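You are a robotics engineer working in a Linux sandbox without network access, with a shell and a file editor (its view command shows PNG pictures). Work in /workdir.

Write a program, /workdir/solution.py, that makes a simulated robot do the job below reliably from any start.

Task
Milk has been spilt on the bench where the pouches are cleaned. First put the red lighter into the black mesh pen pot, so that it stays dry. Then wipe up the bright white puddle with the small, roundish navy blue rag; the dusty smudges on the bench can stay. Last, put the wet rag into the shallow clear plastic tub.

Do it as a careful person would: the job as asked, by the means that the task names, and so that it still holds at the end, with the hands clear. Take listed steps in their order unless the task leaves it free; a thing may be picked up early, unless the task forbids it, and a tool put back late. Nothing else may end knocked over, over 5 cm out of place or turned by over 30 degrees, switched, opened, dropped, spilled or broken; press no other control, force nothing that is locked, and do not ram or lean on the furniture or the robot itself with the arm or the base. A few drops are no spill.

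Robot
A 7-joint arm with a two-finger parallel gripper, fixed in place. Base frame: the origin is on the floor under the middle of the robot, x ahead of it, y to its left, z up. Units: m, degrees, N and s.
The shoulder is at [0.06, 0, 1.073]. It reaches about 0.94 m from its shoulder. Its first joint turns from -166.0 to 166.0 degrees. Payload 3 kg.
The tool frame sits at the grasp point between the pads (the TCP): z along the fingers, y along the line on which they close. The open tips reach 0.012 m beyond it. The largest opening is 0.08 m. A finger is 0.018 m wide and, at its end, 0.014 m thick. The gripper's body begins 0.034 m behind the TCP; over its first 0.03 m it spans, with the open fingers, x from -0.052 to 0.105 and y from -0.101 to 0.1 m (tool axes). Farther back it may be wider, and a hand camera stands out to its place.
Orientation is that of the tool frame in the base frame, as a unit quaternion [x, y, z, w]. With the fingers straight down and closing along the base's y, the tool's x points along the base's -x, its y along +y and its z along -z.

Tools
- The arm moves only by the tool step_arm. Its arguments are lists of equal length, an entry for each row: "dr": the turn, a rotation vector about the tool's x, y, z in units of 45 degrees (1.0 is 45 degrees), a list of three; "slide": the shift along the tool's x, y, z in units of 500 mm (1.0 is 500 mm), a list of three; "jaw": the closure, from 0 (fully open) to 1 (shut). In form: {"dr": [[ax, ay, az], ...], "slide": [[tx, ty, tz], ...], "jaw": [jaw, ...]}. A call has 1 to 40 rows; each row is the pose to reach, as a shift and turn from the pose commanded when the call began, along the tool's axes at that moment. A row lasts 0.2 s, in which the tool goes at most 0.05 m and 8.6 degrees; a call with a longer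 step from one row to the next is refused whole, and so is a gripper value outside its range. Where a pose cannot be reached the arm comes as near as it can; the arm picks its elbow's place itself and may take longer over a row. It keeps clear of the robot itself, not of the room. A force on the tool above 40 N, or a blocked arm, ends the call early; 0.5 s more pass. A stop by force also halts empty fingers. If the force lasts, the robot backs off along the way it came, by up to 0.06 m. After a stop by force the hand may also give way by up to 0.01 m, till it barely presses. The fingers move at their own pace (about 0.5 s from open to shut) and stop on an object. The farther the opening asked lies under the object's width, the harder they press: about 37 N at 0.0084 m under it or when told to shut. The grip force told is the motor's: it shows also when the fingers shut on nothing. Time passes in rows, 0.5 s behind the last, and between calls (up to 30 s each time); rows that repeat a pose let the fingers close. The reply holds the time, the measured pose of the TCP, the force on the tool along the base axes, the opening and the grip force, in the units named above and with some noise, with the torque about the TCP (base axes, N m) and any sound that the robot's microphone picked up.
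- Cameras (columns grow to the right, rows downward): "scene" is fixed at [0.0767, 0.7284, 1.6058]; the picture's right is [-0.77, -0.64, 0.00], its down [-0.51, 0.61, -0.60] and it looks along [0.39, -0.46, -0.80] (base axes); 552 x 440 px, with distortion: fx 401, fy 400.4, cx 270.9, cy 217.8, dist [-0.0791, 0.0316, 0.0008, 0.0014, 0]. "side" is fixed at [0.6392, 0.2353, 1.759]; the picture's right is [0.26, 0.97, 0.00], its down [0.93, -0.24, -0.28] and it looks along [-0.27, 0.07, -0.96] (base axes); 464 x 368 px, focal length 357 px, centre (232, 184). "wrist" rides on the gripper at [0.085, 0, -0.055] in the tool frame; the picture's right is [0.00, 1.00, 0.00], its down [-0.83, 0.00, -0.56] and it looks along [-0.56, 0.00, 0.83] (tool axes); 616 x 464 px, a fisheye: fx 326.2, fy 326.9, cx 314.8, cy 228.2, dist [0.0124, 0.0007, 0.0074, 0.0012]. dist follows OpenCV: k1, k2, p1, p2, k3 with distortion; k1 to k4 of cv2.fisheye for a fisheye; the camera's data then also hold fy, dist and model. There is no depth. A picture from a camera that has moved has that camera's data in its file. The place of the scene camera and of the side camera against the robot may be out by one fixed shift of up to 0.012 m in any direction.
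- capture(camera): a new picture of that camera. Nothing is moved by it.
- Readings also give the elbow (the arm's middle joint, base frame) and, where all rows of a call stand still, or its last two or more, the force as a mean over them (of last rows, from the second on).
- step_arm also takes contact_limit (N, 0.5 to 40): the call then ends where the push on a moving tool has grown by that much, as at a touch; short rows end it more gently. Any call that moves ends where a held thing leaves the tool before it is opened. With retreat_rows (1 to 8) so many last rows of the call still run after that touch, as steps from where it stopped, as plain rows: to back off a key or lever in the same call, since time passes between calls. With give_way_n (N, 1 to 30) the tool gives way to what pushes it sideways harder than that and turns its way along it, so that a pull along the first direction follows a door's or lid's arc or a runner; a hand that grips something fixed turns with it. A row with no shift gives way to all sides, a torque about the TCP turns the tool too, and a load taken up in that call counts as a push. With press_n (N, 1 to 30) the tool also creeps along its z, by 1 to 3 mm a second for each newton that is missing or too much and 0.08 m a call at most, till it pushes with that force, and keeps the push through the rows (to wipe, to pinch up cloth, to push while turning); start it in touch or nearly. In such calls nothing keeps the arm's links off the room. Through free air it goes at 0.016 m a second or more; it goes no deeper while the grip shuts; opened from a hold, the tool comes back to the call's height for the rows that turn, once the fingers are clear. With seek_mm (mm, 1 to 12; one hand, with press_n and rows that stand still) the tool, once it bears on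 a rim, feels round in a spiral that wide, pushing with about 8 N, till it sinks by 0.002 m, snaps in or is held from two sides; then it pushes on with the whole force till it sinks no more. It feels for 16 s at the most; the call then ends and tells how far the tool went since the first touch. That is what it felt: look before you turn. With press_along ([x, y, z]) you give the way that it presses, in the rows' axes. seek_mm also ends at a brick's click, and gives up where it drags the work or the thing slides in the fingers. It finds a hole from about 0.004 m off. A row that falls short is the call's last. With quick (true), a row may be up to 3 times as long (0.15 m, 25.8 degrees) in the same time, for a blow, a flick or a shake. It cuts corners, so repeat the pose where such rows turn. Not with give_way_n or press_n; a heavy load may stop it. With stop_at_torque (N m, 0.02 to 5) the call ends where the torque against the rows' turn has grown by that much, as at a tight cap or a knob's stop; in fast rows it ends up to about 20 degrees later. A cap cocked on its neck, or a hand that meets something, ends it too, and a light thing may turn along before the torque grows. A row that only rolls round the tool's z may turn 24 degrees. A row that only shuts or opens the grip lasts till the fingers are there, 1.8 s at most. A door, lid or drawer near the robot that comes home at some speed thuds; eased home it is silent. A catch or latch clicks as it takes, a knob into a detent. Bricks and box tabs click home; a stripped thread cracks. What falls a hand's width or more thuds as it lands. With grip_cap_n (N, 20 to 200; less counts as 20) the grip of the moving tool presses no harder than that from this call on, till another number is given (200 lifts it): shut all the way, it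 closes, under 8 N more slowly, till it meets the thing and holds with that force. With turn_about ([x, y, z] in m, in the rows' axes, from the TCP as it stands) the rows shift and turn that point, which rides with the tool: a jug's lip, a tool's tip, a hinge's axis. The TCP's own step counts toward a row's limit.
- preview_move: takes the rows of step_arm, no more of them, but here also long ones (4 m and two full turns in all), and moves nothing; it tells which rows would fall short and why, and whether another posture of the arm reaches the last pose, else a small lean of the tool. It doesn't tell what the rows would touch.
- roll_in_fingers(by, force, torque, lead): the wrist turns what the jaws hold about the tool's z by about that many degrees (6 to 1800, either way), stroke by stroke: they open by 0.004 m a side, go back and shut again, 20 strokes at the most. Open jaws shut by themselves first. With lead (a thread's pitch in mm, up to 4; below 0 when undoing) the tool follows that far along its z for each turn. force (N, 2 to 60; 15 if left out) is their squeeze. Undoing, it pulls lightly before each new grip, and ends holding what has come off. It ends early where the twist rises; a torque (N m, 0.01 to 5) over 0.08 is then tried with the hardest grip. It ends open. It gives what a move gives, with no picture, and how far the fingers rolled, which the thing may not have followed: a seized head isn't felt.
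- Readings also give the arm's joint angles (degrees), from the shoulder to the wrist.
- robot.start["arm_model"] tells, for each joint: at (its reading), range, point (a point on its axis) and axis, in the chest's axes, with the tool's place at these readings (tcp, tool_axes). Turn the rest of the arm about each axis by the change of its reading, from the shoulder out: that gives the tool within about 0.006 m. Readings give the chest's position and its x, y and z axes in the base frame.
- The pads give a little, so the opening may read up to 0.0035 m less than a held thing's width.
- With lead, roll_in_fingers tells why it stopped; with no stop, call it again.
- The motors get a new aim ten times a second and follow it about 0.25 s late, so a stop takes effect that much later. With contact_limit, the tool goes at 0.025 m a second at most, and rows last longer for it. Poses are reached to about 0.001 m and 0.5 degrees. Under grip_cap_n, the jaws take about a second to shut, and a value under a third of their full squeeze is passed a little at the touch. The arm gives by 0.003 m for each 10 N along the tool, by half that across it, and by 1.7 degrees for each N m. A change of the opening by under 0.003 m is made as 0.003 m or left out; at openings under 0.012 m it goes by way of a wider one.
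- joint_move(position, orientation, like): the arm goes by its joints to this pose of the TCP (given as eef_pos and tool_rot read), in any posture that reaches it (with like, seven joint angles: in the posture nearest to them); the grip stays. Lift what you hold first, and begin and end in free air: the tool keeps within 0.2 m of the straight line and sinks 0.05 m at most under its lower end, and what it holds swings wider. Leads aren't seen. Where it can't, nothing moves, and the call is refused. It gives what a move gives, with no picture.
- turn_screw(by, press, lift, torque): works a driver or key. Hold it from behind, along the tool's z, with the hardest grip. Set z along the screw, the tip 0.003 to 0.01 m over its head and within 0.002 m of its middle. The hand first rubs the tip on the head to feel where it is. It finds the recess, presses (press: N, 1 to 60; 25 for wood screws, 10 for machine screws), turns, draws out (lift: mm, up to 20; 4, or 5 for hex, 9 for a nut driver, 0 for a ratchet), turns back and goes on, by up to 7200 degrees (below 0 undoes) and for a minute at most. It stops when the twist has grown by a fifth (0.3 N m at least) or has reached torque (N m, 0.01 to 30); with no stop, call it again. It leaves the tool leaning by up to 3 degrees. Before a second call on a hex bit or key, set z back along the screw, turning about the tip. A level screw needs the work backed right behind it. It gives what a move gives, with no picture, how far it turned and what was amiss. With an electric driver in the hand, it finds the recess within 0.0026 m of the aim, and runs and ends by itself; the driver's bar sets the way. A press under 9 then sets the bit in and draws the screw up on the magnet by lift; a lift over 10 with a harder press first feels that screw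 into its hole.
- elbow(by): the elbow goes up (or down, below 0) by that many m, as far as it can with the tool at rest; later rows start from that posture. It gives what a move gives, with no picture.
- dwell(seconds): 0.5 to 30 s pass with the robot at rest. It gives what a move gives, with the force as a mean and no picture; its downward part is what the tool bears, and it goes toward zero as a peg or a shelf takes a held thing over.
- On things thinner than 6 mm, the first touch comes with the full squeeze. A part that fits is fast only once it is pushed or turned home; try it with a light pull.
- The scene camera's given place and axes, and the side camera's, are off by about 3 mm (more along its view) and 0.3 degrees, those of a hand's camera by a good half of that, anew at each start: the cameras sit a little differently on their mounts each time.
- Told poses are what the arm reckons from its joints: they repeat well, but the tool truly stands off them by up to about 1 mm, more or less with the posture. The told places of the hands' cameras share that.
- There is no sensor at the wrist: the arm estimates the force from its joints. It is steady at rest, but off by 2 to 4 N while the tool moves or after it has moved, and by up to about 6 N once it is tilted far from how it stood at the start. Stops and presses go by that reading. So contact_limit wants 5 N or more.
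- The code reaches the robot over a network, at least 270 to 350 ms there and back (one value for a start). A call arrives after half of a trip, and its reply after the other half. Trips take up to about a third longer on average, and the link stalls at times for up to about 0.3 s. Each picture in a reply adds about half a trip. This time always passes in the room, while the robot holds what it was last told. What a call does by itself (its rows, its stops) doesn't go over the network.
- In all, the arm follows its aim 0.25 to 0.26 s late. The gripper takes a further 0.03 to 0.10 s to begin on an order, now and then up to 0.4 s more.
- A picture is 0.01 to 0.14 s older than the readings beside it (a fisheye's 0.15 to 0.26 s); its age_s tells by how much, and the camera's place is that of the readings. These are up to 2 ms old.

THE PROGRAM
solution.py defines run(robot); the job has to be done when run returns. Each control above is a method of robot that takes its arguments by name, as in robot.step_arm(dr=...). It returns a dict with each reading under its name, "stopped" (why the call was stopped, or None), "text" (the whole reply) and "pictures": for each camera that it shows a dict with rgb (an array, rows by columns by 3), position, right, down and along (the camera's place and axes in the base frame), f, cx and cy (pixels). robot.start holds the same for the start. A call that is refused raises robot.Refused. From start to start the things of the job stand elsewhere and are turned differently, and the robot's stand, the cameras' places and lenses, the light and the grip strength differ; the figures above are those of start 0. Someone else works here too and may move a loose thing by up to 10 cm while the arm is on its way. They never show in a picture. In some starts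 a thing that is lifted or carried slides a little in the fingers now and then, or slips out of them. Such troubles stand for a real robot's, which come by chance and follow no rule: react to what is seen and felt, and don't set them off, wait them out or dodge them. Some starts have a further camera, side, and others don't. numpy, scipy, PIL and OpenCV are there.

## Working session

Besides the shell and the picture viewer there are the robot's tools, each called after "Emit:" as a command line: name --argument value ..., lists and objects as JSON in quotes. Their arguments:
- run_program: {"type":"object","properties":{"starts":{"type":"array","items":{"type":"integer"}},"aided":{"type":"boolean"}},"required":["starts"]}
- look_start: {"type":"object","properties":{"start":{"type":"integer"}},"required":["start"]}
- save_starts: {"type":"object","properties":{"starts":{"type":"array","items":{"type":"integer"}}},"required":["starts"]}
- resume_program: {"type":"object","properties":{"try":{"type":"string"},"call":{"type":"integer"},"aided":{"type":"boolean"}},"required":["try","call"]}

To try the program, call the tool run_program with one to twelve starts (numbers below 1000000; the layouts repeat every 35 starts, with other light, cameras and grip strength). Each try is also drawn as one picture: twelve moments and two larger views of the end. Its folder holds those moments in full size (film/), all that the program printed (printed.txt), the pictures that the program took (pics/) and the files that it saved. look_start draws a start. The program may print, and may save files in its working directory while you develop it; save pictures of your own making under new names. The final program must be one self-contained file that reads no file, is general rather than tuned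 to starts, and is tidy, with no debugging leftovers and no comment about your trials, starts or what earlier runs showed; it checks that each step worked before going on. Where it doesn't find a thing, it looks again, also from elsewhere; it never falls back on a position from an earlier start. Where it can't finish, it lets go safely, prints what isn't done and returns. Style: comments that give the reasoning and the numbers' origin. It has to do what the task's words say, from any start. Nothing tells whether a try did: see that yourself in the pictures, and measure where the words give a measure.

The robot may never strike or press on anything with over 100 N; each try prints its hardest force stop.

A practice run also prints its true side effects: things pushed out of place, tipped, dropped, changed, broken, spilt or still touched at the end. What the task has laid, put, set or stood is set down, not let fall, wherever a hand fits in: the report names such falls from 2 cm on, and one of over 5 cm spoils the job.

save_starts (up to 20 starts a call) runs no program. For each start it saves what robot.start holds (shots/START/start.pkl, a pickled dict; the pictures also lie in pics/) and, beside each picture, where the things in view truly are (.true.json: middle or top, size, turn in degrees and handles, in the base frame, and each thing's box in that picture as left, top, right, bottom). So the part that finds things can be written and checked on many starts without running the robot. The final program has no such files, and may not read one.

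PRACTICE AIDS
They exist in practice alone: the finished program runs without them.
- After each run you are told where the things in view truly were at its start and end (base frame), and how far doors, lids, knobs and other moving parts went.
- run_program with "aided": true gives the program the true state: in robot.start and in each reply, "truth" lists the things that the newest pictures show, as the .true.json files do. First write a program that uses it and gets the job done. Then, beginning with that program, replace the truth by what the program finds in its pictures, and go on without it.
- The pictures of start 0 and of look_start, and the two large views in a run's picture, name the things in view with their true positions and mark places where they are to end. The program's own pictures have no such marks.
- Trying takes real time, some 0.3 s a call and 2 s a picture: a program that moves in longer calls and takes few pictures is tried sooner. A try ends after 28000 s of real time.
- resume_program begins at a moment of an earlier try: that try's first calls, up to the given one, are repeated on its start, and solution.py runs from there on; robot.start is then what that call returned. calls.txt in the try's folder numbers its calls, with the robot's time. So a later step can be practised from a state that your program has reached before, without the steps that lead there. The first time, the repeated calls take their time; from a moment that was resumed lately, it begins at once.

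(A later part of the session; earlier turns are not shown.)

```bash
cd /workdir; wc -l src/*.py; cat src/1_head.py src/5_job.py
```

```text
  104 src/1_head.py
  389 src/2_see.py
  237 src/3_plan.py
  208 src/4_grips.py
  406 src/5_job.py
 1344 total
"""Lighter into the pen pot, milk wiped up with the rag, rag into the tub.

The hand camera first surveys the bench. That gives the five things of the job and a
height map of everything else, against which every pose of the hand is checked. Each
thing is looked at again just before it is used, since it may have been moved, and each
step is checked in a new picture before the next one begins.

Units are m, degrees and N. A pose is (x, y, z, yaw, pitch, roll): with no pitch or roll
the fingers point down and the hand camera faces along yaw; a positive pitch raises the
camera's side of the hand, and roll leans the hand along the line of the jaws.
"""
from collections import namedtuple
from contextlib import suppress

import cv2
import numpy as np
from scipy import ndimage
from scipy.spatial.transform import Rotation

# Sizes of the bench and of the things.
BENCH = 0.760
LIGHTER_HALF, LIGHTER_THICKNESS = np.array([0.0405, 0.0115]), 0.012
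LIGHTER_BODY = 0.066                    # the red part; the rest is the head with the gas key
POT_RADIUS, POT_HEIGHT = 0.040, 0.098
TUB_HALF, TUB_HEIGHT = np.array([0.065, 0.0375]), 0.045
RAG_RADIUS = 0.075

# The robot, from its description and its arm model.
SHOULDER = np.array([0.06, 0.0, 1.073])
UPPER_ARM, FOREARM = 0.3266, 0.3928     # shoulder to elbow, elbow to wrist
FOREARM_KINK = 12.1                     # joint 5's axis misses the elbow by this angle
WRIST_BACK, WRIST_ASIDE = 0.207, 0.088  # the wrist's centre from the TCP, along and across z
REACH = 0.88                            # with the hand leaning by no more than 30 degrees
OPENING, TIP, FINGER_HALF = 0.08, 0.012, 0.009
CAMERA_PLACE, CAMERA_AXIS = np.array([0.085, 0.0, -0.055]), np.array([-0.56, 0.0, 0.83])
UP = np.array([0.0, 0.0, 1.0, 0.0, 0.0, 0.0])

Thing = namedtuple("Thing", "xy yaw")
Patch = namedtuple("Patch", "xy points")


class Setback(Exception):
    """A step did not work; the message says what was seen or felt."""


def heading(angle):
    """Unit vector(s) in the bench's plane."""
    return np.stack([np.cos(np.radians(angle)), np.sin(np.radians(angle))], -1)


def angle_of(v):
    return np.degrees(np.arctan2(v[..., 1], v[..., 0]))


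def bearing(p):
    return angle_of(p[..., :2] - SHOULDER[:2])


def wrap(angle, period=360):
    return (angle + period / 2) % period - period / 2


def within_reach(xy):
    """The ring between the robot's own stand and its full stretch."""
    return (0.35 < length(xy - SHOULDER[:2])) & (length(xy - SHOULDER[:2]) < REACH)


def length(v):
    return np.linalg.norm(v, axis=-1)


def unit(v):
    return v / np.maximum(length(v), 1e-9)[..., None]


def at_height(xy, z):
    xy = np.asarray(xy, float)
    return np.concatenate([xy, np.full(xy.shape[:-1] + (1,), z)], -1)


def in_frame(xy, thing):
    """Points as (along, across) a thing."""
    return (xy - thing.xy) @ np.stack([heading(thing.yaw), heading(thing.yaw + 90)], 1)


def box_distance(uv, half, corner=0.0):
    """Signed distance from a rectangle with rounded corners."""
    q = np.abs(uv) - half + corner
    return length(np.maximum(q, 0)) + np.minimum(q.max(-1), 0) - corner


def combinations(*values):
    """One row for each combination of the values."""
    return np.stack(np.meshgrid(*values, indexing="ij"), -1).reshape(-1, len(values)).astype(float)


def disc(radius):
    return cv2.getStructuringElement(cv2.MORPH_ELLIPSE, (2 * int(radius) + 1,) * 2)


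def morph(mask, operation, radius):
    return cv2.morphologyEx(mask.astype(np.uint8), operation, disc(radius)) > 0


# ---------------------------------------------------------------------------- the arm

class Arm:
    """Moves the tool through poses given in the base frame."""

    def __init__(self, robot):
        self.robot, self.opening = robot, OPENING
        self._note(robot.start)

    def _note(self, reply):
        position, self.width = np.array(reply["eef_pos"], float), reply["grip_width"]
        upturned = Rotation.from_quat(reply["tool_rot"]) * Rotation.from_rotvec([0, np.pi, 0])
        yaw, pitch, roll = upturned.as_euler("ZYX", degrees=True)
        about = bearing(position) - reply["joint angles"][6]    # tells the yaw's whole turns
        self.pose = np.array([*position, about + wrap(yaw - about), pitch, -roll])
        return reply["stopped"]

    def unfold(self, pose):
        """Goes by the joints into the plain elbow-up posture, which later moves then keep."""
        like = [bearing(pose), 15, 0, 95, 0, 70, bearing(pose) - pose[3]]
        self._note(self.robot.joint_move(position=pose[:3].tolist(), like=[float(q) for q in like],
                                         orientation=Rotation.from_matrix(axes_of(pose)).as_quat().tolist()))

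    def follow(self, poses, step=0.03, **options):
        """Rows of at most step m and 7 degrees through the poses; returns why it stopped, if it did."""
        rows = [self.pose]
        for pose in poses:
            turn = np.degrees(Rotation.from_matrix(axes_of(rows[-1]).T @ axes_of(pose)).magnitude())
            count = max(length(pose[:3] - rows[-1][:3]) / step, max(turn, length(pose[3:] - rows[-1][3:])) / 7)
            rows += list(np.linspace(rows[-1], pose, int(count) + 2)[1:])
        for first in range(1, len(rows), 40):
            part, axes = np.array(rows[first:first + 40]), axes_of(self.pose)
            if "press_n" in options:
                options["press_along"] = (-axes[2]).tolist()    # straight down
            stopped = self._note(self.robot.step_arm(
                dr=(Rotation.from_matrix(axes.T @ axes_of(part)).as_rotvec() / (np.pi / 4)).tolist(),
                slide=((part[:, :3] - self.pose[:3]) @ axes / 0.5).tolist(),
                jaw=[float(1 - self.opening / OPENING)] * len(part), **options))
            if stopped:
                return stopped
            # A row that is out of reach ends the call too. Pressing changes the height.
            error = self.pose - part[-1]
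            if length(error[:2 if "press_n" in options else 3]) > 0.008 or length(wrap(error[3:])) > 3:
                return "it fell short"
        return None

    def go(self, poses, step=0.03, **options):
        """Like follow, for moves that have to arrive."""
        stopped = self.follow(poses, step, **options)
        if stopped:
            raise Setback(f"a move ended early: {stopped}")

    def feel_down(self, pose):
        """Goes down gently to a pose, or until the hand touches; returns how far it stayed above.

        The joints' friction can pass for a touch, so a stop only counts if it comes again
        at the same height.
        """
        before = np.inf
        while self.follow([pose], 0.005, contact_limit=6) and pose[2] + 0.002 < self.pose[2] < before - 0.003:
            before = self.pose[2]
        return self.pose[2] - pose[2]

    def stay(self, rows, **options):
        return self.follow([self.pose] * rows, **options)

    def jaws(self, opening, rows=3, **options):
        self.opening = opening
        self.stay(rows, **options)


# ---------------------------------------------------------------------------- the job

class Job:
    """The steps of the job. Each can be begun again from wherever a setback left things."""

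    def __init__(self, robot):
        self.robot, self.arm = robot, Arm(robot)
        self.room = self.tint = self.lighter = self.rag = self.puddle = self.milk = None
        self.held = self.grip = None
        self.lost = set()       # the things that are no longer where they were last seen
        self.centre = self.first_guess()
        self.detours = iter([12, -24, 60, -100, 150, -200])

    # Looking.

    def first_guess(self):
        """The middle of the work: the rag if a start picture shows it, else where they look."""
        views = [View(picture) for picture in self.robot.start["pictures"].values()]
        for view in views:
            rag = find_rag([view], SHOULDER[:2], REACH)
            if rag is not None:
                return rag.xy
        eye, along = views[0].eye, views[0].axes[2]
        return SHOULDER[:2] + 0.8 * REACH * heading(bearing(eye + along * (BENCH - eye[2]) / along[2]))

    def picture(self):
        hand = [placed(part, self.arm.pose) for part in fingers(self.arm.width) + PALM]
        return View(self.robot.capture(camera="wrist")["pictures"]["wrist"], self.tint, hand)

    def look_at(self, xy, top=BENCH):
        """A picture of a place: from 0.26 m straight above, or past the rag if that is held."""
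        if self.held == "rag":
            self.travel(plan_glance(self.room, self.arm.pose, xy, top, self.risk()))
        else:
            load = [self.grip.load] if self.held else []
            self.travel(camera_pose(self.room, self.arm.pose[3:], at_height(xy, BENCH + 0.26), xy, load))
        if not self.held and self.arm.opening < OPENING:
            self.arm.jaws(OPENING, 1)   # so that the fingers hide less
        return self.picture()

    def scan(self):
        """Seven views in two rows, from 0.39 m up; the far row looks down the pouches' fronts."""
        way, far = bearing(self.centre), length(self.centre - SHOULDER[:2])
        turns = np.array([22, 0, -22, -24, -8, 8, 24]) * (1 if bearing(self.arm.pose) > way else -1)
        views = []
        for turn, out in zip(turns, [-0.2] * 3 + [0.03] * 4):
            eye, target = (SHOULDER[:2] + (far + r) * heading(way + turn) for r in (out, out / 2 - 0.03))
            # The camera only gets as far as the second row on the hand's outer side.
            angles = [way + turn + (120 if out > 0 else 15), 30, 0]
            pose = camera_pose(None, angles, at_height(eye, BENCH + 0.39), target)
            if views:
                self.arm.follow([pose], 0.045)
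            else:
                self.rise(pose[2])
                self.arm.unfold(pose)
            views.append(self.picture())
        return views

    def survey(self):
        views = self.scan()
        pot, tub, lighter, rag = (find(views, self.centre, 0.55)
                                  for find in (find_pot, find_tub, find_lighter, find_rag))
        puddle = tub and find_puddle(views, self.centre, 0.55, tub)
        for name, thing in zip(("pot", "tub", "lighter", "rag", "puddle"), (pot, tub, lighter, rag, puddle)):
            if thing is None:
                way = bearing(self.centre) + next(self.detours)
                self.centre = SHOULDER[:2] + 0.8 * REACH * heading(way)
                raise Setback(f"did not see the {name}")
        self.lighter, self.rag, self.puddle, self.milk = lighter, rag, puddle, puddle.points
        self.room = Room(views, self.centre, pot, tub, lighter, puddle)
        # Close-ups show too little bench to tell its colour from.
        self.tint = np.median([view.tint for view in views], 0)

    def search(self, name, find, near, top=BENCH):
        """Looks for a thing where it was last seen, then round about, then all over the bench."""
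        for aim in [near, *(near + 0.08 * heading(bearing(near) + np.array([100, -100])))]:
            thing = find([self.look_at(aim, top)], near, 0.2)
            if thing:
                break
        else:
            thing = find(self.scan(), self.centre, 0.55)
        if not thing:
            raise Setback(f"did not see the {name}")
        if length(thing.xy - aim) > 0.04:
            thing = find([self.look_at(thing.xy, top)], thing.xy, 0.05) or thing
        self.lost.discard(name)
        return thing

    def missing(self, name):
        self.lost.add(name)
        return Setback(f"the {name} is not where it was")

    def mind_pot(self, view):
        """Stops short of going down if the picture shows that the pot has been moved."""
        pot = find_pot([view], self.room.pot.xy, 0.12)
        if pot and length(pot.xy - self.room.pot.xy) > 0.015:
            self.room.pot = pot
            raise self.missing("pot")

    # Moving.

    def risk(self):
        """How bad each place on the bench is for the held thing to be carried over."""
        room, xy = self.room, self.room.grid.xy
        hazards = [(room.to_edge, 20), (room.to_tall, 5), (room.to_small, 5)]
        hazards += [(room.to_milk, 20), (room.to_tub(xy), 5)] if self.held == "lighter" else [(room.to_pot(xy), 20)]
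        return sum(weight * np.clip(1 - gap / 0.08, 0, 1) for gap, weight in hazards)

    def travel(self, goal):
        arm = self.arm
        if self.held:
            way = self.room.route(arm.pose, goal, arm.width, [self.grip.load], self.risk())
        else:
            way = self.room.route(arm.pose, goal, max(arm.width, arm.opening))
        try:
            arm.go(way, 0.03 if self.held else 0.04)
        except Setback:
            self.check_hold()
            self.room.failed.append(goal)
            raise
        self.check_hold()

    def rise(self, z):
        if z > self.arm.pose[2] + 0.002:
            self.arm.follow([self.arm.pose + (z - self.arm.pose[2]) * UP], 0.015)

    def check_hold(self):
        """Notices when the fingers have come together on nothing."""
        if self.held and self.arm.width < {"lighter": 0.006, "rag": 0.001}[self.held]:
            name, self.held = self.held, None
            self.lost.add(name)
            raise Setback(f"the {name} is not in the fingers")

    def attempt(self, step, tries):
        for left in reversed(range(tries)):
            try:
                return step()
            except (Setback, self.robot.Refused) as trouble:
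                if not left:
                    raise
                print(f"{trouble}; trying again")
            with suppress(Setback):
                self.check_hold()
            self.rise(BENCH + 0.05)

    # The lighter.

    def take_lighter(self, grip):
        """Comes over the lighter, makes sure that it is still there, grips and lifts it."""
        arm, pose = self.arm, grip.pose
        arm.opening = grip.opening
        self.travel(pose + 0.045 * UP)
        view = self.picture()
        self.mind_pot(view)
        if not lighter_is_at(view, self.lighter):
            raise self.missing("lighter")
        self.lost.add("lighter")
        arm.go([pose + 0.025 * UP], 0.015)
        if arm.feel_down(pose) > 0.004:
            raise Setback("the hand met something on its way down to the lighter")
        arm.jaws(0.0)
        self.held, self.grip = "lighter", grip
        self.check_hold()
        arm.go([pose + 0.025 * UP], 0.01)

    def set_down(self, pose):
        """Lowers the held thing to a pose, or until it touches, lets go and draws back."""
        self.travel(pose + 0.025 * UP)
        self.arm.feel_down(pose)
        self.arm.jaws(0.04)
        self.held = None
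        self.rise(pose[2] + 0.04)

    def fetch_lighter(self):
        """Ends holding the lighter by its foot, after laying it elsewhere if there is no room."""
        grip = plan_foot_grip(self.room, self.rag, self.lighter)
        LOG("foot grip", grip.pose, grip.cost)
        if grip.cost > 7:
            plain, turn = plan_plain_grip(self.room, self.rag, self.lighter)
            spot = plan_relay(self.room, self.rag, plain, turn)
            LOG("relay", plain.pose, plain.opening, plain.cost, spot)
            self.take_lighter(plain)
            self.set_down(spot)
            self.lighter = self.search("lighter", find_lighter, spot[:2])
            grip = plan_foot_grip(self.room, self.rag, self.lighter)
        if not np.isfinite(grip.cost):
            raise Setback("found no room for the hand at the lighter's foot")
        self.take_lighter(grip)

    def lower_into_pot(self):
        arm, room = self.arm, self.room
        over, inside = plan_pot_entry(room, arm.pose, self.grip.load)
        LOG("entry", inside)
        self.travel(over)
        # This view is too slanting to aim by, but it shows whether the pot is still there.
        seen = find_pot([self.picture()], room.pot.xy, 0.02)
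        if not seen or length(seen.xy - room.pot.xy) > 0.008:
            raise self.missing("pot")
        above = arm.feel_down(inside)
        self.check_hold()
        if above > 0.012:
            arm.follow([over], 0.015)
            self.lost.add("pot")
            raise Setback("the hand met something on its way into the pot")
        # Open, the fingers could jam in the rim and lift the pot, so they narrow again first.
        width = arm.width
        arm.jaws(width + 0.007)
        self.held = None
        arm.jaws(width + 0.003, 1)
        self.rise(inside[2] + 0.06)

    def lighter_in_pot(self):
        room = self.room
        view = self.look_at(room.pot.xy)
        pot = find_pot([view], room.pot.xy, 0.03)
        if not pot:
            raise self.missing("pot")
        room.pot, grid = pot, Grid(pot.xy, POT_RADIUS, 0.001)
        red = (view.lay("red", grid, BENCH + POT_HEIGHT / 2) > 0.5) & (room.to_pot(grid.xy) < 0)
        LOG("red in pot", red.sum())
        return red.sum() * grid.cell ** 2 > 1e-4

    def stow_lighter(self):
        room, last = self.room, self.arm.pose[:2]
        if "pot" in self.lost:
            room.pot = self.search("pot", find_pot, room.pot.xy)
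        if not self.held:
            if "lighter" in self.lost:
                if room.to_pot(last) < 0.07 and self.lighter_in_pot():
                    return
                self.lighter = self.search("lighter", find_lighter, last)
            self.fetch_lighter()
        self.lower_into_pot()
        if not self.lighter_in_pot():
            raise Setback("the lighter is not to be seen in the pot")

    # The rag.

    def take_rag(self):
        """Stands the open fingertips on the rag and gathers a fold between them."""
        arm = self.arm
        if "rag" in self.lost:
            self.rag = self.search("rag", find_rag, arm.pose[:2])
        pose = plan_pinch(self.room, arm.pose, self.rag)
        arm.opening = RAG_OPENING
        self.travel(pose + 0.07 * UP)
        view = self.picture()
        self.mind_pot(view)
        seen = find_rag([view], self.rag.xy, 0.12)
        LOG("rag", self.rag.xy, seen and seen.xy, pose)
        if not seen or length(seen.xy - self.rag.xy) > 0.02:
            raise self.missing("rag")
        self.lost.add("rag")
        arm.go([pose + 0.015 * UP], 0.02)
        arm.feel_down(pose + 0.003 * UP)
        arm.stay(5, press_n=6)
        arm.jaws(0.0, 2, press_n=6)
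        self.held, self.grip = "rag", Grip(pose, RAG_OPENING, HANGING_RAG, 0.0)
        self.rise(RAG_CARRY)
        self.check_hold()

    def milk_left(self):
        grid = Grid(self.puddle.xy, 0.1, 0.001)
        white = self.look_at(self.puddle.xy).lay("white", grid, BENCH, "uncovered")
        near = grid.gap(self.puddle.points)
        LOG("milk", (white > 0.5)[near < 0.02].sum(), np.isnan(white)[near < 0.003].mean())
        blobs = grid.blobs((white > 0.5) & (near < 0.02), 6e-6)
        return grid.xy[np.any(blobs, 0)] if blobs else None

    def wipe(self):
        arm = self.arm
        if not self.held:
            self.take_rag()
        over, landing, *lanes = plan_wipe(self.room, arm.pose, self.milk)
        self.travel(over + (RAG_CARRY - over[2]) * UP)
        arm.follow([landing + 0.007 * UP], 0.015)
        arm.stay(5, press_n=5)
        stopped = arm.follow([pose + (arm.pose[2] - pose[2]) * UP for pose in lanes], 0.015, press_n=5)
        self.rise(RAG_CARRY)
        self.check_hold()
        left = self.milk_left()
        if left is not None:
            self.milk = left
            raise Setback("some milk is left" + (f" ({stopped})" if stopped else ""))

    def rag_in_tub(self):
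        room = self.room
        view = self.look_at(room.tub.xy)
        room.tub = find_tub([view], room.tub.xy, 0.12) or room.tub
        rag = find_rag([view], room.tub.xy, 0.12, BENCH + TUB_HEIGHT)
        LOG("in tub", rag and (np.mean(room.to_tub(rag.points) < 0.004), room.to_tub(rag.points).max()))
        return rag and np.mean(room.to_tub(rag.points) < 0.004) > 0.9

    def stow_rag(self):
        arm, room = self.arm, self.room
        if not self.held:
            self.take_rag()
        if "tub" in self.lost:
            room.tub = self.search("tub", find_tub, room.tub.xy, BENCH + TUB_HEIGHT)
        entry = plan_tub_entry(room, arm.pose)
        LOG("tub entry", entry, in_frame(entry[:2], room.tub), wrap(entry[3] - room.tub.yaw, 180))
        self.travel(entry + (RAG_CARRY + TUB_HEIGHT - 0.015 - entry[2]) * UP)
        seen = find_tub([self.picture()], room.tub.xy, 0.02)
        if not seen or length(seen.xy - room.tub.xy) > 0.01 or abs(wrap(seen.yaw - room.tub.yaw, 180)) > 8:
            raise self.missing("tub")
        arm.follow([entry + 0.04 * UP], 0.012)
        arm.feel_down(entry)
        arm.jaws(TUB_OPENING, 1)
        self.held = None
        self.rise(BENCH + TUB_HEIGHT + 0.004)
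        arm.jaws(0.028, 1)
        self.rise(RAG_CARRY)
        if not self.rag_in_tub():
            raise Setback("the rag does not lie within the tub")

    def let_go(self):
        """Leaves the hand empty and clear of the bench."""
        if self.held:
            with suppress(Setback, self.robot.Refused):
                self.set_down(plan_put_aside(self.room, self.arm.pose, self.grip.pose, self.risk()))
        self.rise(BENCH + 0.25)


def run(robot):
    job = Job(robot)
    steps = [("finding the things", job.survey, 6), ("the lighter into the pot", job.stow_lighter, 8),
             ("wiping up the milk", job.wipe, 8), ("the rag into the tub", job.stow_rag, 6)]
    try:
        while steps:
            job.attempt(*steps[0][1:])
            steps.pop(0)
        print("done")
    except (Setback, robot.Refused) as trouble:
        print(f"{trouble}. Not done: {', '.join(name for name, _, _ in steps)}")
    job.let_go()
```

```bash
cd /workdir; cat src/3_plan.py src/4_grips.py
```

```text
# ---------------------------------------------------------------------------- hand and room

def axes_of(poses):
    """Rotation matrices whose columns are the tool's x, y and z."""
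    return Rotation.from_euler("ZYX", poses[..., 3:] + [0, 180, 0], degrees=True).as_matrix()


def make_poses(xy, z, yaw, pitch=0.0, roll=0.0):
    return np.stack(np.broadcast_arrays(xy[..., 0], xy[..., 1], z, yaw, pitch, roll), -1)


def placed(points, poses):
    """Points of the tool frame in the base frame, for each pose."""
    return poses[..., None, :3] + points @ np.swapaxes(axes_of(poses), -1, -2)


def in_tool(points, poses):
    """Points of the base frame in the tool frame, for each pose."""
    return (points - poses[..., None, :3]) @ axes_of(poses)


def spaced(poses):
    """The same way in even steps of at most 0.025 m and 6 degrees."""
    steps = np.diff(poses, axis=0, prepend=poses[:1])
    along = np.cumsum(np.maximum(length(steps[:, :3]) / 0.025, length(steps[:, 3:]) / 6) + 1e-6)
    even = np.linspace(0, along[-1], int(along[-1]) + 3)
    return np.stack([np.interp(even, along, column) for column in poses.T], 1)


def box(*ranges):
    """Points that fill a box, at most 0.02 m apart."""
    return combinations(*(np.linspace(a, b, int(abs(b - a) / 0.0201) + 2) for a, b in ranges))


def fingers(opening):
    """Tip and root of both fingers: 0.014 m thick at the end and twice that further up."""
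    return [box((-half, half), (side * opening / 2, side * (opening / 2 + thickness)), z)
            for half, thickness, z in ((FINGER_HALF, 0.014, (-0.012, TIP)),
                                       (0.011, 0.028, (-0.034, -0.014)))
            for side in (-1, 1)]


PALM = [box((-0.02, 0.02), (y, y + 0.02), (-0.07, -0.034)) for y in np.arange(-0.1, 0.1, 0.02)]
HAND = np.vstack([
    box((-0.02, 0.02), (-0.101, 0.101), (-0.115, -0.034)),      # the gripper's body
    box((-0.052, -0.04), (-0.015, 0.015), (-0.085, -0.045)),    # the block on its back
    box((0.075, 0.108), (-0.02, 0.02), (-0.087, -0.052)),       # the camera
    box((0.04, 0.06), (-0.01, 0.01), (-0.1, -0.08)),            # its stalk
    *(at_height(0.045 * heading(np.arange(0, 360, 30)), z) for z in np.arange(-0.31, -0.11, 0.032)),
])
LYING_LIGHTER = box(*zip(-LIGHTER_HALF, LIGHTER_HALF), (BENCH, BENCH + LIGHTER_THICKNESS))
LIGHTER_HEAD = np.array([[-LIGHTER_HALF[0], 0, BENCH + LIGHTER_THICKNESS / 2]])
# Pinched in its middle, the rag hangs as a fold that runs along the tool's x.
HANGING_RAG = box((-0.06, 0.06), (-0.03, 0.03), (0.0, 0.08))


def hold_at(along, yaw, pitch):
    """A hold is the hand's pose at a lighter that lies at the origin with its foot towards x."""
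    return np.array([along, 0, grip_height(pitch), yaw, pitch, 0])


def grip_height(pitch):
    """As low as the tips go without touching: the pose may be off by 1 mm."""
    return tip_height(pitch) + 0.0018


def tip_height(pitch, roll=0.0, opening=0.0):
    """The TCP's height at which the lowest corner of a fingertip meets the bench."""
    pitch, roll = np.radians(np.abs(pitch)), np.radians(np.abs(roll))
    return (BENCH + FINGER_HALF * np.sin(pitch)
            + np.cos(pitch) * (TIP * np.cos(roll) + (opening / 2 + 0.014) * np.sin(roll)))


def wrist_of(poses):
    """The wrist's centre and joint 7 at the poses, each for two postures.

    The arm picks its elbow itself. To lean the hand sideways it either swings the elbow
    or rolls the forearm, so the true posture lies between these two.
    """
    axes = axes_of(poses)
    x, z = axes[..., 0], axes[..., 2]
    flange = poses[:, :3] - WRIST_BACK * z
    left = at_height(heading(bearing(flange) + 90), 0)
    swung = unit(np.cross(left, z))
    span = flange + WRIST_ASIDE * swung - SHOULDER
    cosine = (length(span) ** 2 + FOREARM ** 2 - UPPER_ARM ** 2) / (2 * length(span) * FOREARM)
    dip = np.arccos(np.clip(cosine, -1, 1)) + np.radians(FOREARM_KINK)
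    forearm = Rotation.from_rotvec(left * dip[:, None]).apply(unit(span))
    rolled = unit(np.cross(np.cross(forearm, z), z))
    rolled *= np.sign((rolled * swung).sum(-1, keepdims=True))
    aside = np.array([swung, rolled])
    turn = np.degrees(np.arctan2((np.cross(aside, x) * z).sum(-1), (aside * x).sum(-1)))
    upright = bearing(poses) - poses[:, 3]
    return flange + WRIST_ASIDE * aside, upright + wrap(turn - upright)


def strain(poses):
    """A cost that grows near the arm's full stretch and joint 7's stops (-209 and 119)."""
    wrist, turn = wrist_of(poses)
    slack = UPPER_ARM + FOREARM - length(wrist - SHOULDER).max(0)
    return shortfall(slack, 0.006, 0.035) + shortfall(164 - np.abs(turn + 45).max(0), 8, 30)


def shortfall(value, least, ample):
    """A cost that is 0 for an ample value, 4 for the least one and endless below that."""
    return np.where(value < least, np.inf, 4 * (np.maximum(ample - value, 0) / (ample - least)) ** 2)


def cheapest(cost, what):
    if not np.isfinite(cost).any():
        raise Setback(f"found no room for the hand to {what}")
    LOG("cheapest", what, float(np.min(cost)), int(np.isfinite(cost).sum()), len(cost))
    return int(np.argmin(cost))


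class Room:
    """What stands on the bench, and which poses and ways that leaves to the hand."""

    def __init__(self, views, centre, pot, tub, lighter, puddle):
        self.pot, self.tub, self.failed = pot, tub, []
        self.grid = grid = Grid(centre, 0.6, 0.005)
        self.to_milk = grid.gap(puddle.points)
        bench = find_bench(views, grid, puddle.points)
        self.to_edge = grid.depth(bench)
        to_known = np.min([self.to_edge, self.to_milk, box_distance(in_frame(grid.xy, lighter), LIGHTER_HALF)], 0)
        # A pouch may hang over the tub's rim.
        heights = carve_heights(views, grid, (to_known > 0.01) & (self.to_pot(grid.xy) > 0)
                                & (self.to_tub(grid.xy) > -0.02), lighter)
        self.to_tall = grid.depth(heights == 0)
        # Chalk and the like: whatever is white, too low for the hull and no part of the job.
        known = np.minimum(to_known, self.to_tub(grid.xy)) < 0.012
        self.to_small = grid.depth(known | ~(mosaic(views, "white", grid, BENCH + 0.005, "uncovered") > 0.5))
        taken = np.arange(0, 0.32, grid.cell) < heights[..., None]
        # Signed distance from the hull, whose skin lies half a cell outside the taken cells.
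        self.field = grid.cell * np.where(taken, 0.5 - ndimage.distance_transform_edt(taken),
                                          ndimage.distance_transform_edt(~taken) - 0.5)
        LOG("heights", heights, quiet=True)

    def to_pot(self, xy):
        return length(xy - self.pot.xy) - POT_RADIUS

    def to_tub(self, xy):
        return box_distance(in_frame(xy, self.tub), TUB_HALF)

    def distance(self, points, into=None):
        """From points to the nearest of the hull, the tub's walls and the pot.

        What the hand reaches into has just been measured: the pot is then left out, and
        a third of the usual gap will do at the tub.
        """
        xy, height = points[..., :2], points[..., 2] - BENCH
        cells = [*np.moveaxis(self.grid.index(xy), -1, 0), height / self.grid.cell]
        hull = ndimage.map_coordinates(self.field, cells, order=1, mode="nearest")
        tub = np.hypot(self.to_tub(xy), np.maximum(height - TUB_HEIGHT, 0))
        pot = np.hypot(np.maximum(self.to_pot(xy), 0), np.maximum(height - POT_HEIGHT, 0))
        nearest = np.minimum(hull, 3 * tub if into == "tub" else tub)
        return nearest if into == "pot" else np.minimum(nearest, pot)

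    def clearance(self, poses, opening, load=(), into=None):
        """The least gap round the hand, its load and the wrist (a ball of 0.07 m)."""
        hand = placed(HAND, poses)
        ends = placed(np.vstack([*fingers(opening), *load]), poses)
        wrist, _ = wrist_of(poses)
        return np.min([self.distance(hand, into).min(1), self.distance(ends, into).min(1),
                       self.distance(wrist).min(0) - 0.07, 2 * (hand[..., 2].min(1) - BENCH - 0.005)], 0)

    def cost(self, poses, opening, load=(), into=None, base=0.0):
        """The base cost plus what tight spots and awkward postures add; endless if impossible."""
        cost = base + strain(poses)
        for pose in self.failed:
            cost += 10 * ((length(poses[:, :2] - pose[:2]) < 0.04) & (length(poses[:, 3:] - pose[3:]) < 15))
        possible = np.flatnonzero(np.isfinite(cost))
        for part in (possible[k:k + 1000] for k in range(0, len(possible), 1000)):
            cost[part] += 2 * shortfall(self.clearance(poses[part], opening, load, into), 0.004, 0.028)
        return cost

    def choose(self, what, poses, opening, base, load=(), into=None):
        """The index of the cheapest pose. Those whose base cost rules them out are skipped."""
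        cost, order = np.full(len(poses), np.inf), np.argsort(base)
        for part in np.array_split(order, len(order) // 1000 + 1):
            if len(part) and base[part[0]] < cost.min():
                cost[part] = self.cost(poses[part], opening, load, into, base[part])
        return cheapest(cost, what)

    def route(self, start, goal, opening, load=(), risk=None):
        """Poses from start to goal, each as low as the hand and its load pass freely.

        With a map of risk, the way bends round the places where the load should not land.
        """
        s = np.linspace(0, 1, 41)[:, None]
        xy = start[:2] + s * (goal[:2] - start[:2])
        if risk is not None:
            bends = combinations(*[np.linspace(-0.15, 0.15, 13)] * 2)
            ways = xy + 4 * s * (1 - s) * bends[:, None]
            beyond = length(ways - SHOULDER[:2]) > length(xy - SHOULDER[:2]).max() + 0.001
            toll = 1 + self.grid.read(risk, ways) + 100 * beyond
            xy = ways[np.argmin((toll * length(np.gradient(ways, axis=1))).sum(1))]
        level = min(start[2], goal[2]) if load else start[2] + s[:, 0] * (goal[2] - start[2])
        midway = np.minimum(5 * np.minimum(s, 1 - s), 1)
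        best, least = None, np.inf
        # Where a turn would overstretch the arm, the hand is stood up and drawn in meanwhile.
        for ease in (0.0, 0.5, 1.0):
            for begin, end in ((0, 1), (0.4, 1), (0, 0.6), (0.3, 0.7)):     # when to turn on the way
                angles = start[3:] + np.clip((s - begin) / (end - begin), 0, 1) * (goal[3:] - start[3:])
                angles[:, 1:] *= 1 - ease * midway
                poses = spaced(make_poses(xy - 0.08 * ease * midway * heading(bearing(xy)), level, *angles.T))
                poses[[0, -1]] = start, goal
                poses = self.lifted(poses, opening, load)
                strains = np.minimum(strain(poses), 50)
                added = max(strains.max() - strains[[0, -1]].clip(0, 4).max(), 0) + strains.mean()
                cost = (poses[:, 2].max() + poses[:, 2].mean() + 0.02 * added + 0.03 * ease
                        + (0.03 if load else 0.3) * (begin - end))
                if cost < least:
                    best, least, easy = poses, cost, added < 1.5
            if easy:
                break
        LOG("route", strain(best[1:-1]).max(), ease, self.clearance(best, opening, load).min(), quiet=True)
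        # The arm rounds corners unless it rests in them for a row.
        return [best[0], *best, best[-1], goal]

    def lifted(self, poses, opening, load):
        """The poses of a way, raised until each has a gap of 0.025 m.

        Next to a tight start or goal, the way may be nearly as tight as they are.
        """
        ends = poses[[0, -1]]
        wanted = np.min([gap - 0.002 + 0.2 * length(poses[:, :2] - end[:2])
                         for gap, end in zip(self.clearance(ends, opening, load), ends)], 0).clip(None, 0.025)
        for part in load:
            poses[:, 2] += np.maximum(BENCH + 0.015 - placed(part, poses)[..., 2].min(1), 0)
        steps = low = np.arange(len(poses))
        while len(low):
            low = low[(self.clearance(poses[low], opening, load) < wanted[low]) & (poses[low, 2] < BENCH + 0.35)]
            poses[low, 2] += 0.01
        # Each height is reached one pose early, by a ramp of at most 0.03 m a pose.
        poses[:, 2] = (ndimage.maximum_filter1d(poses[:, 2], 3) - 0.03 * np.abs(steps - steps[:, None])).max(1)
        return poses
# ---------------------------------------------------------------------------- choice of poses

FOOT_GRIP = LIGHTER_HALF[0] - 0.008     # the pads' middle from the lighter's middle
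RAG_OPENING = 0.048                     # gathers a fold that fills the pads
TUB_OPENING = 0.012                     # from 0.02 m on, the fingers jam between the tub's walls
RAG_CARRY = BENCH + 0.115               # the hanging rag then clears the bench by 0.035 m

Grip = namedtuple("Grip", "pose opening hold cost")
Nudge = namedtuple("Nudge", "start end cost")


def yaws_at(xy, step=15):
    """The yaws that joint 7 allows over a place."""
    return bearing(xy) + np.arange(-105, 196, step)


def camera_pose(room, angles, eye, target, load=()):
    """A pose from which the hand camera, at or near eye, has the target in its middle.

    Of such poses, one near the given yaw, pitch and roll is preferred.
    """
    pull, yaw, pitch, roll = combinations(np.arange(0, 0.2, 0.025), yaws_at(eye),
                                          range(-10, 41, 10), range(-20, 21, 10)).T
    poses = make_poses(eye[:2] - pull[:, None] * heading(bearing(eye)), eye[2], yaw, pitch, roll)
    axes = axes_of(poses)
    miss = np.degrees(length(axes @ CAMERA_AXIS - unit(at_height(target, BENCH) - poses[:, :3])))
    poses[:, :3] -= axes @ CAMERA_PLACE
    cost = (miss / 14) ** 2 + pull / 0.01 + length(poses[:, 3:] - angles) / 60 + (roll / 25) ** 2
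    if room is None:
        return poses[cheapest(cost + strain(poses), "look")]
    return poses[room.choose("look", poses, OPENING, cost, load)]


def fingertip_cost(room, rag, poses, opening):
    """Keeps open fingers that go down to the bench out of the milk, the rag and the chalk."""
    tips = placed(np.vstack(fingers(opening)[:2]), poses)[..., :2]
    spare = np.min([room.to_milk, room.to_small, room.grid.gap(rag.points)], 0)
    return 3 * shortfall(room.grid.read(spare, tips).min(1), -0.001, 0.012)


def foot_grips(room, rag, xy, yaw, pitch):
    """Poses that take lighters by the foot, leaning over it, and their costs.

    The fingers do not fit into the pot. Held like this and tilted the other way, the
    lighter reaches down inside it by nearly its whole length, and its key is not touched.
    """
    poses = make_poses(xy + FOOT_GRIP * heading(yaw), grip_height(pitch), yaw, pitch)
    base = (38 - pitch) / 6 + fingertip_cost(room, rag, poses, 0.04)
    return poses, room.cost(poses, 0.04, base=base)


def plan_foot_grip(room, rag, lighter):
    yaw, pitch = combinations(lighter.yaw + np.array([-360, 0, 360]), range(20, 39, 3)).T
    poses, cost = foot_grips(room, rag, lighter.xy, yaw, pitch)
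    k = np.argmin(cost)
    return Grip(poses[k], 0.04, hold_at(FOOT_GRIP, 0, pitch[k]), cost[k])


def spine(xy, yaw):
    """Five points along each of the lighters with these middles and yaws."""
    return xy[..., None, :] + np.linspace(-1, 1, 5)[:, None] * LIGHTER_HALF[0] * heading(yaw)[..., None, :]


def plan_plain_grip(room, rag, lighter):
    """Any grip that lifts the lighter.

    Beside a pouch the jaws may have to come down askew; they then swing it into line.
    """
    along, skew, flip, pitch = combinations([0.0, 0.012, 0.024], range(-30, 31, 10),
                                            range(-360, 361, 180), range(-20, 31, 10)).T
    xy, yaw = lighter.xy + along[:, None] * heading(lighter.yaw), lighter.yaw + skew
    poses = make_poses(xy, grip_height(pitch), yaw + flip, pitch)
    swung = spine(xy - along[:, None] * heading(yaw), yaw)
    spare = room.grid.read(np.minimum(room.to_milk, room.to_tall), swung).min(1)
    cost = (skew / 20) ** 2 + (pitch / 20) ** 2 + along / 0.03 + np.where(skew, 2 * shortfall(spare, 0.016, 0.03), 0)
    openings = np.where(np.abs(skew) > 10, 0.052, 0.04)
    for opening in np.unique(openings):
        same = openings == opening
        cost[same] = room.cost(poses[same], opening, base=cost[same] + fingertip_cost(room, rag, poses[same], opening))
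    k = np.argmin(cost)
    return Grip(poses[k], openings[k], hold_at(along[k], flip[k], pitch[k]), cost[k])


def plan_nudge(room, rag, lighter):
    """A sideways push with the shut fingertips after which the lighter can be gripped."""
    spare = np.min([room.to_milk, room.to_small, room.to_edge, room.to_tall, room.to_pot(room.grid.xy)], 0)
    skew, flip, pitch = combinations(range(-30, 31, 10), range(-360, 361, 180), range(-28, 29, 7)).T
    # The tips (0.018 by 0.028 m) come down 0.003 m short of the lighter's flank.
    behind = LIGHTER_HALF[1] + 0.003 + np.abs(heading(skew)) @ [FINGER_HALF, 0.014]
    nudges = []
    for end, side, stroke in combinations([-1, 0, 1], [-1, 1], [0.02, 0.035]):
        way = lighter.yaw + 90 * side
        # Pushed at one end it turns, by about 1 degree a mm, and its middle goes half as far.
        pushed = Thing(lighter.xy + stroke / (1 + abs(end)) * heading(way), lighter.yaw + 1000 * stroke * end * side)
        xy = lighter.xy + 0.035 * end * heading(lighter.yaw) - behind[:, None] * heading(way)
        poses = make_poses(xy, grip_height(pitch), way + skew + flip, pitch)
        poses[:, :2] -= (axes_of(poses) @ [0, 0, TIP])[:, :2]
        after = (plan_plain_grip(room, rag, pushed).cost / 2
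                 + shortfall(room.grid.read(spare, spine(*pushed)).min(), 0.016, 0.03))
        cost = room.cost(poses, 0.0, base=after + (skew / 30) ** 2 + (pitch / 40) ** 2
                         + fingertip_cost(room, rag, poses, 0.0))
        start = poses[np.argmin(cost)]
        nudges.append(Nudge(start, start + np.pad((stroke + 0.003) * heading(way), (0, 4)), cost.min()))
    return min(nudges, key=lambda nudge: nudge.cost)


def plan_relay(room, rag, grip):
    """A pose that lays the held lighter on a dry, open spot, turned to suit the foot grip."""
    spare = np.min([room.to_edge, room.to_milk - 0.01, room.to_small, room.grid.gap(rag.points) + 0.01,
                    room.to_tub(room.grid.xy), room.to_pot(room.grid.xy)], 0)
    shift, load = np.arange(-0.24, 0.25, 0.03), in_tool(LYING_LIGHTER, grip.hold)
    options = combinations(grip.pose[0] + shift, grip.pose[1] + shift, yaws_at(grip.pose, 20))
    options = options[room.grid.read(spare, options[:, :2]) > 0.05]
    poses = make_poses(options[:, :2], grip.pose[2], options[:, 2], grip.pose[4])
    middle = placed(load, poses).mean(1)[:, :2]
    yaw = bearing(middle) + 45 + wrap(poses[:, 3] - grip.hold[3] - bearing(middle) - 45)
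    base = (foot_grips(room, rag, middle, yaw, 35)[1] + shortfall(room.grid.read(spare, middle), 0.045, 0.07)
            + length(poses[:, :2] - grip.pose[:2]) / 0.06 + np.abs(poses[:, 3] - grip.pose[3]) / 120)
    return poses[room.choose("lay the lighter down", poses, 0.04, base, [load])]


def plan_pot_entry(room, start, hold):
    """The poses with the held lighter's head over the pot's middle, and with the fingertips in it.

    The fingertips have only 6 mm of play in the rim, so they go in at its very middle. The
    head may then hang up to 0.026 m aside.
    """
    yaw, pitch = combinations(yaws_at(room.pot.xy), range(-54, 22, 3)).T
    poses = make_poses(room.pot.xy, BENCH + POT_HEIGHT, yaw, pitch)
    head = axes_of(poses) @ in_tool(LIGHTER_HEAD, hold)[0]
    over = poses + 0.03 * UP - np.pad(head, ((0, 0), (0, 3)))
    poses[:, :2] -= (axes_of(poses) @ [0, 0, 0.003])[:, :2]
    base = (shortfall(-length(head[:, :2]), -0.026, -0.012) + shortfall(-head[:, 2], 0.04, 0.06)
            + np.minimum(strain(over), 4) + (pitch / 30) ** 2 + np.abs(yaw - start[3]) / 120
            + 2 * np.maximum(heading(yaw - bearing(poses))[:, 0], 0) ** 4)  # a straight wrist steers badly
    k = room.choose("reach the pot", poses, 2 * LIGHTER_HALF[1], base, into="pot")
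    return over[k], poses[k]


def plan_pinch(room, start, rag):
    """The pose in which the open fingertips stand on the middle of the rag."""
    shift = np.array([-0.012, 0.0, 0.012])
    dx, dy, yaw, pitch = combinations(shift, shift, yaws_at(rag.xy), range(-20, 21, 5)).T
    poses = make_poses(rag.xy + np.stack([dx, dy], 1), tip_height(pitch) + 0.002, yaw, pitch)
    tips = placed(np.array([[0, -RAG_OPENING / 2, TIP], [0, RAG_OPENING / 2, TIP]]), poses)[..., :2]
    base = (np.hypot(dx, dy) / 0.012 + (pitch / 10) ** 2 + np.abs(yaw - start[3]) / 240
            + np.abs(yaw - bearing(poses)) / 120 + room.grid.read(room.grid.gap(rag.points), tips).sum(1) / 0.01)
    return poses[room.choose("take the rag", poses, RAG_OPENING, base, into="tub")]


def plan_wipe(room, start, milk):
    """Corners of the wiping path: over the landing, the landing, and three lanes over the milk."""
    centre = (milk.min(0) + milk.max(0)) / 2
    radius = length(milk - centre).max()
    # The rag spreads some 0.045 m round the fingers, and should land on dry bench.
    landing, end, lane = radius + 0.055, radius + 0.015, max(0.55 * radius, 0.012)
    pattern = np.array([(-landing - 0.025, 0), (-landing, 0), (end, 0), (end, lane),
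                        (-end, lane), (-end, -lane), (end, -lane)])
    way, yaw, pitch = combinations(bearing(centre) + np.arange(0, 360, 15), yaws_at(centre), [-12, 0, 12]).T
    xy = centre + pattern @ heading(np.stack([way, way + 90], 1))
    paths = make_poses(xy, tip_height(pitch)[:, None] + 0.003, yaw[:, None], pitch[:, None])
    spare = np.min([room.grid.read(np.minimum(room.to_edge + 0.02, room.to_small), xy),
                    room.to_pot(xy), room.to_tub(xy)], 0)
    base = shortfall(spare, 0.035, 0.09) + (3 * heading(way - yaw)[:, :1] ** 2  # the fold goes broadside on
                                            + (np.abs(pitch) / 6 + np.abs(yaw - start[3]) / 120)[:, None])
    cost = room.cost(paths.reshape(-1, 6), 0.0, base=base.ravel()).reshape(base.shape).max(1)
    return paths[cheapest(cost, "wipe")]


def plan_glance(room, start, xy, top, risk):
    """A pose from which the camera sees a place past the hanging rag.

    The rag hides 20 degrees to either side and the picture ends at 54, so the place is put
    at 38 degrees: 0.15 m aside from 0.19 m above.
    """
    side, yaw, pitch = combinations([-0.15, 0.15], yaws_at(xy), [-10, 0, 10]).T
    poses = make_poses(xy + side[:, None] * heading(yaw + 90), top + 0.135, yaw, pitch)
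    base = (length(poses[:, :2] - start[:2]) / 0.1 + np.abs(yaw - start[3]) / 60 + np.abs(pitch) / 10
            + room.grid.read(risk, poses[:, :2]) / 3)
    return poses[room.choose("look past the rag", poses, 0.0, base, [HANGING_RAG])]


def plan_put_aside(room, start, taken, risk):
    """A pose that lays the held thing on a harmless spot, just as it lay when it was taken."""
    shift = np.arange(-0.3, 0.31, 0.04)
    options = combinations(start[0] + shift, start[1] + shift, yaws_at(start, 30))
    poses = make_poses(options[:, :2], taken[2], options[:, 2], taken[4])
    base = (room.grid.read(risk, options[:, :2]) + length(options[:, :2] - start[:2]) / 0.1
            + np.abs(options[:, 2] - start[3]) / 120)
    return poses[room.choose("put down what it holds", poses, 0.04, base)]


def plan_tub_entry(room, start):
    """The pose that lays the rag on the tub's floor, with its fold along the tub if there is room.

    Laid across, the fold still goes in if its middle is taken right down.
    """
    along, across, skew, flip, pitch, roll, rise = combinations(
        np.linspace(-0.03, 0.03, 7), [-0.007, 0, 0.007], range(-90, 90, 10), [-180, 0, 180],
        range(-36, 25, 12), [-12, 0, 12], [0, 0.008, 0.02, 0.035, 0.05]).T
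    tub = room.tub
    yaw = bearing(tub.xy) + wrap(tub.yaw - bearing(tub.xy), 180) + flip + skew
    xy = tub.xy + along[:, None] * heading(tub.yaw) + across[:, None] * heading(tub.yaw + 90)
    poses = make_poses(xy, BENCH + TIP + 0.012 + rise, yaw, pitch, roll)
    crosswise = heading(skew)[:, 1] ** 2
    base = (np.abs(along) / 0.008 + np.abs(across) / 0.003 + 10 * crosswise + (pitch / 18) ** 2
            + (roll / 12) ** 2 + rise / 0.008 * (1 + 3 * crosswise) + (rise / 0.02) ** 2 + np.abs(poses[:, 3] - start[3]) / 180)
    return poses[room.choose("reach the tub", poses, TUB_OPENING, base, into="tub")]
```

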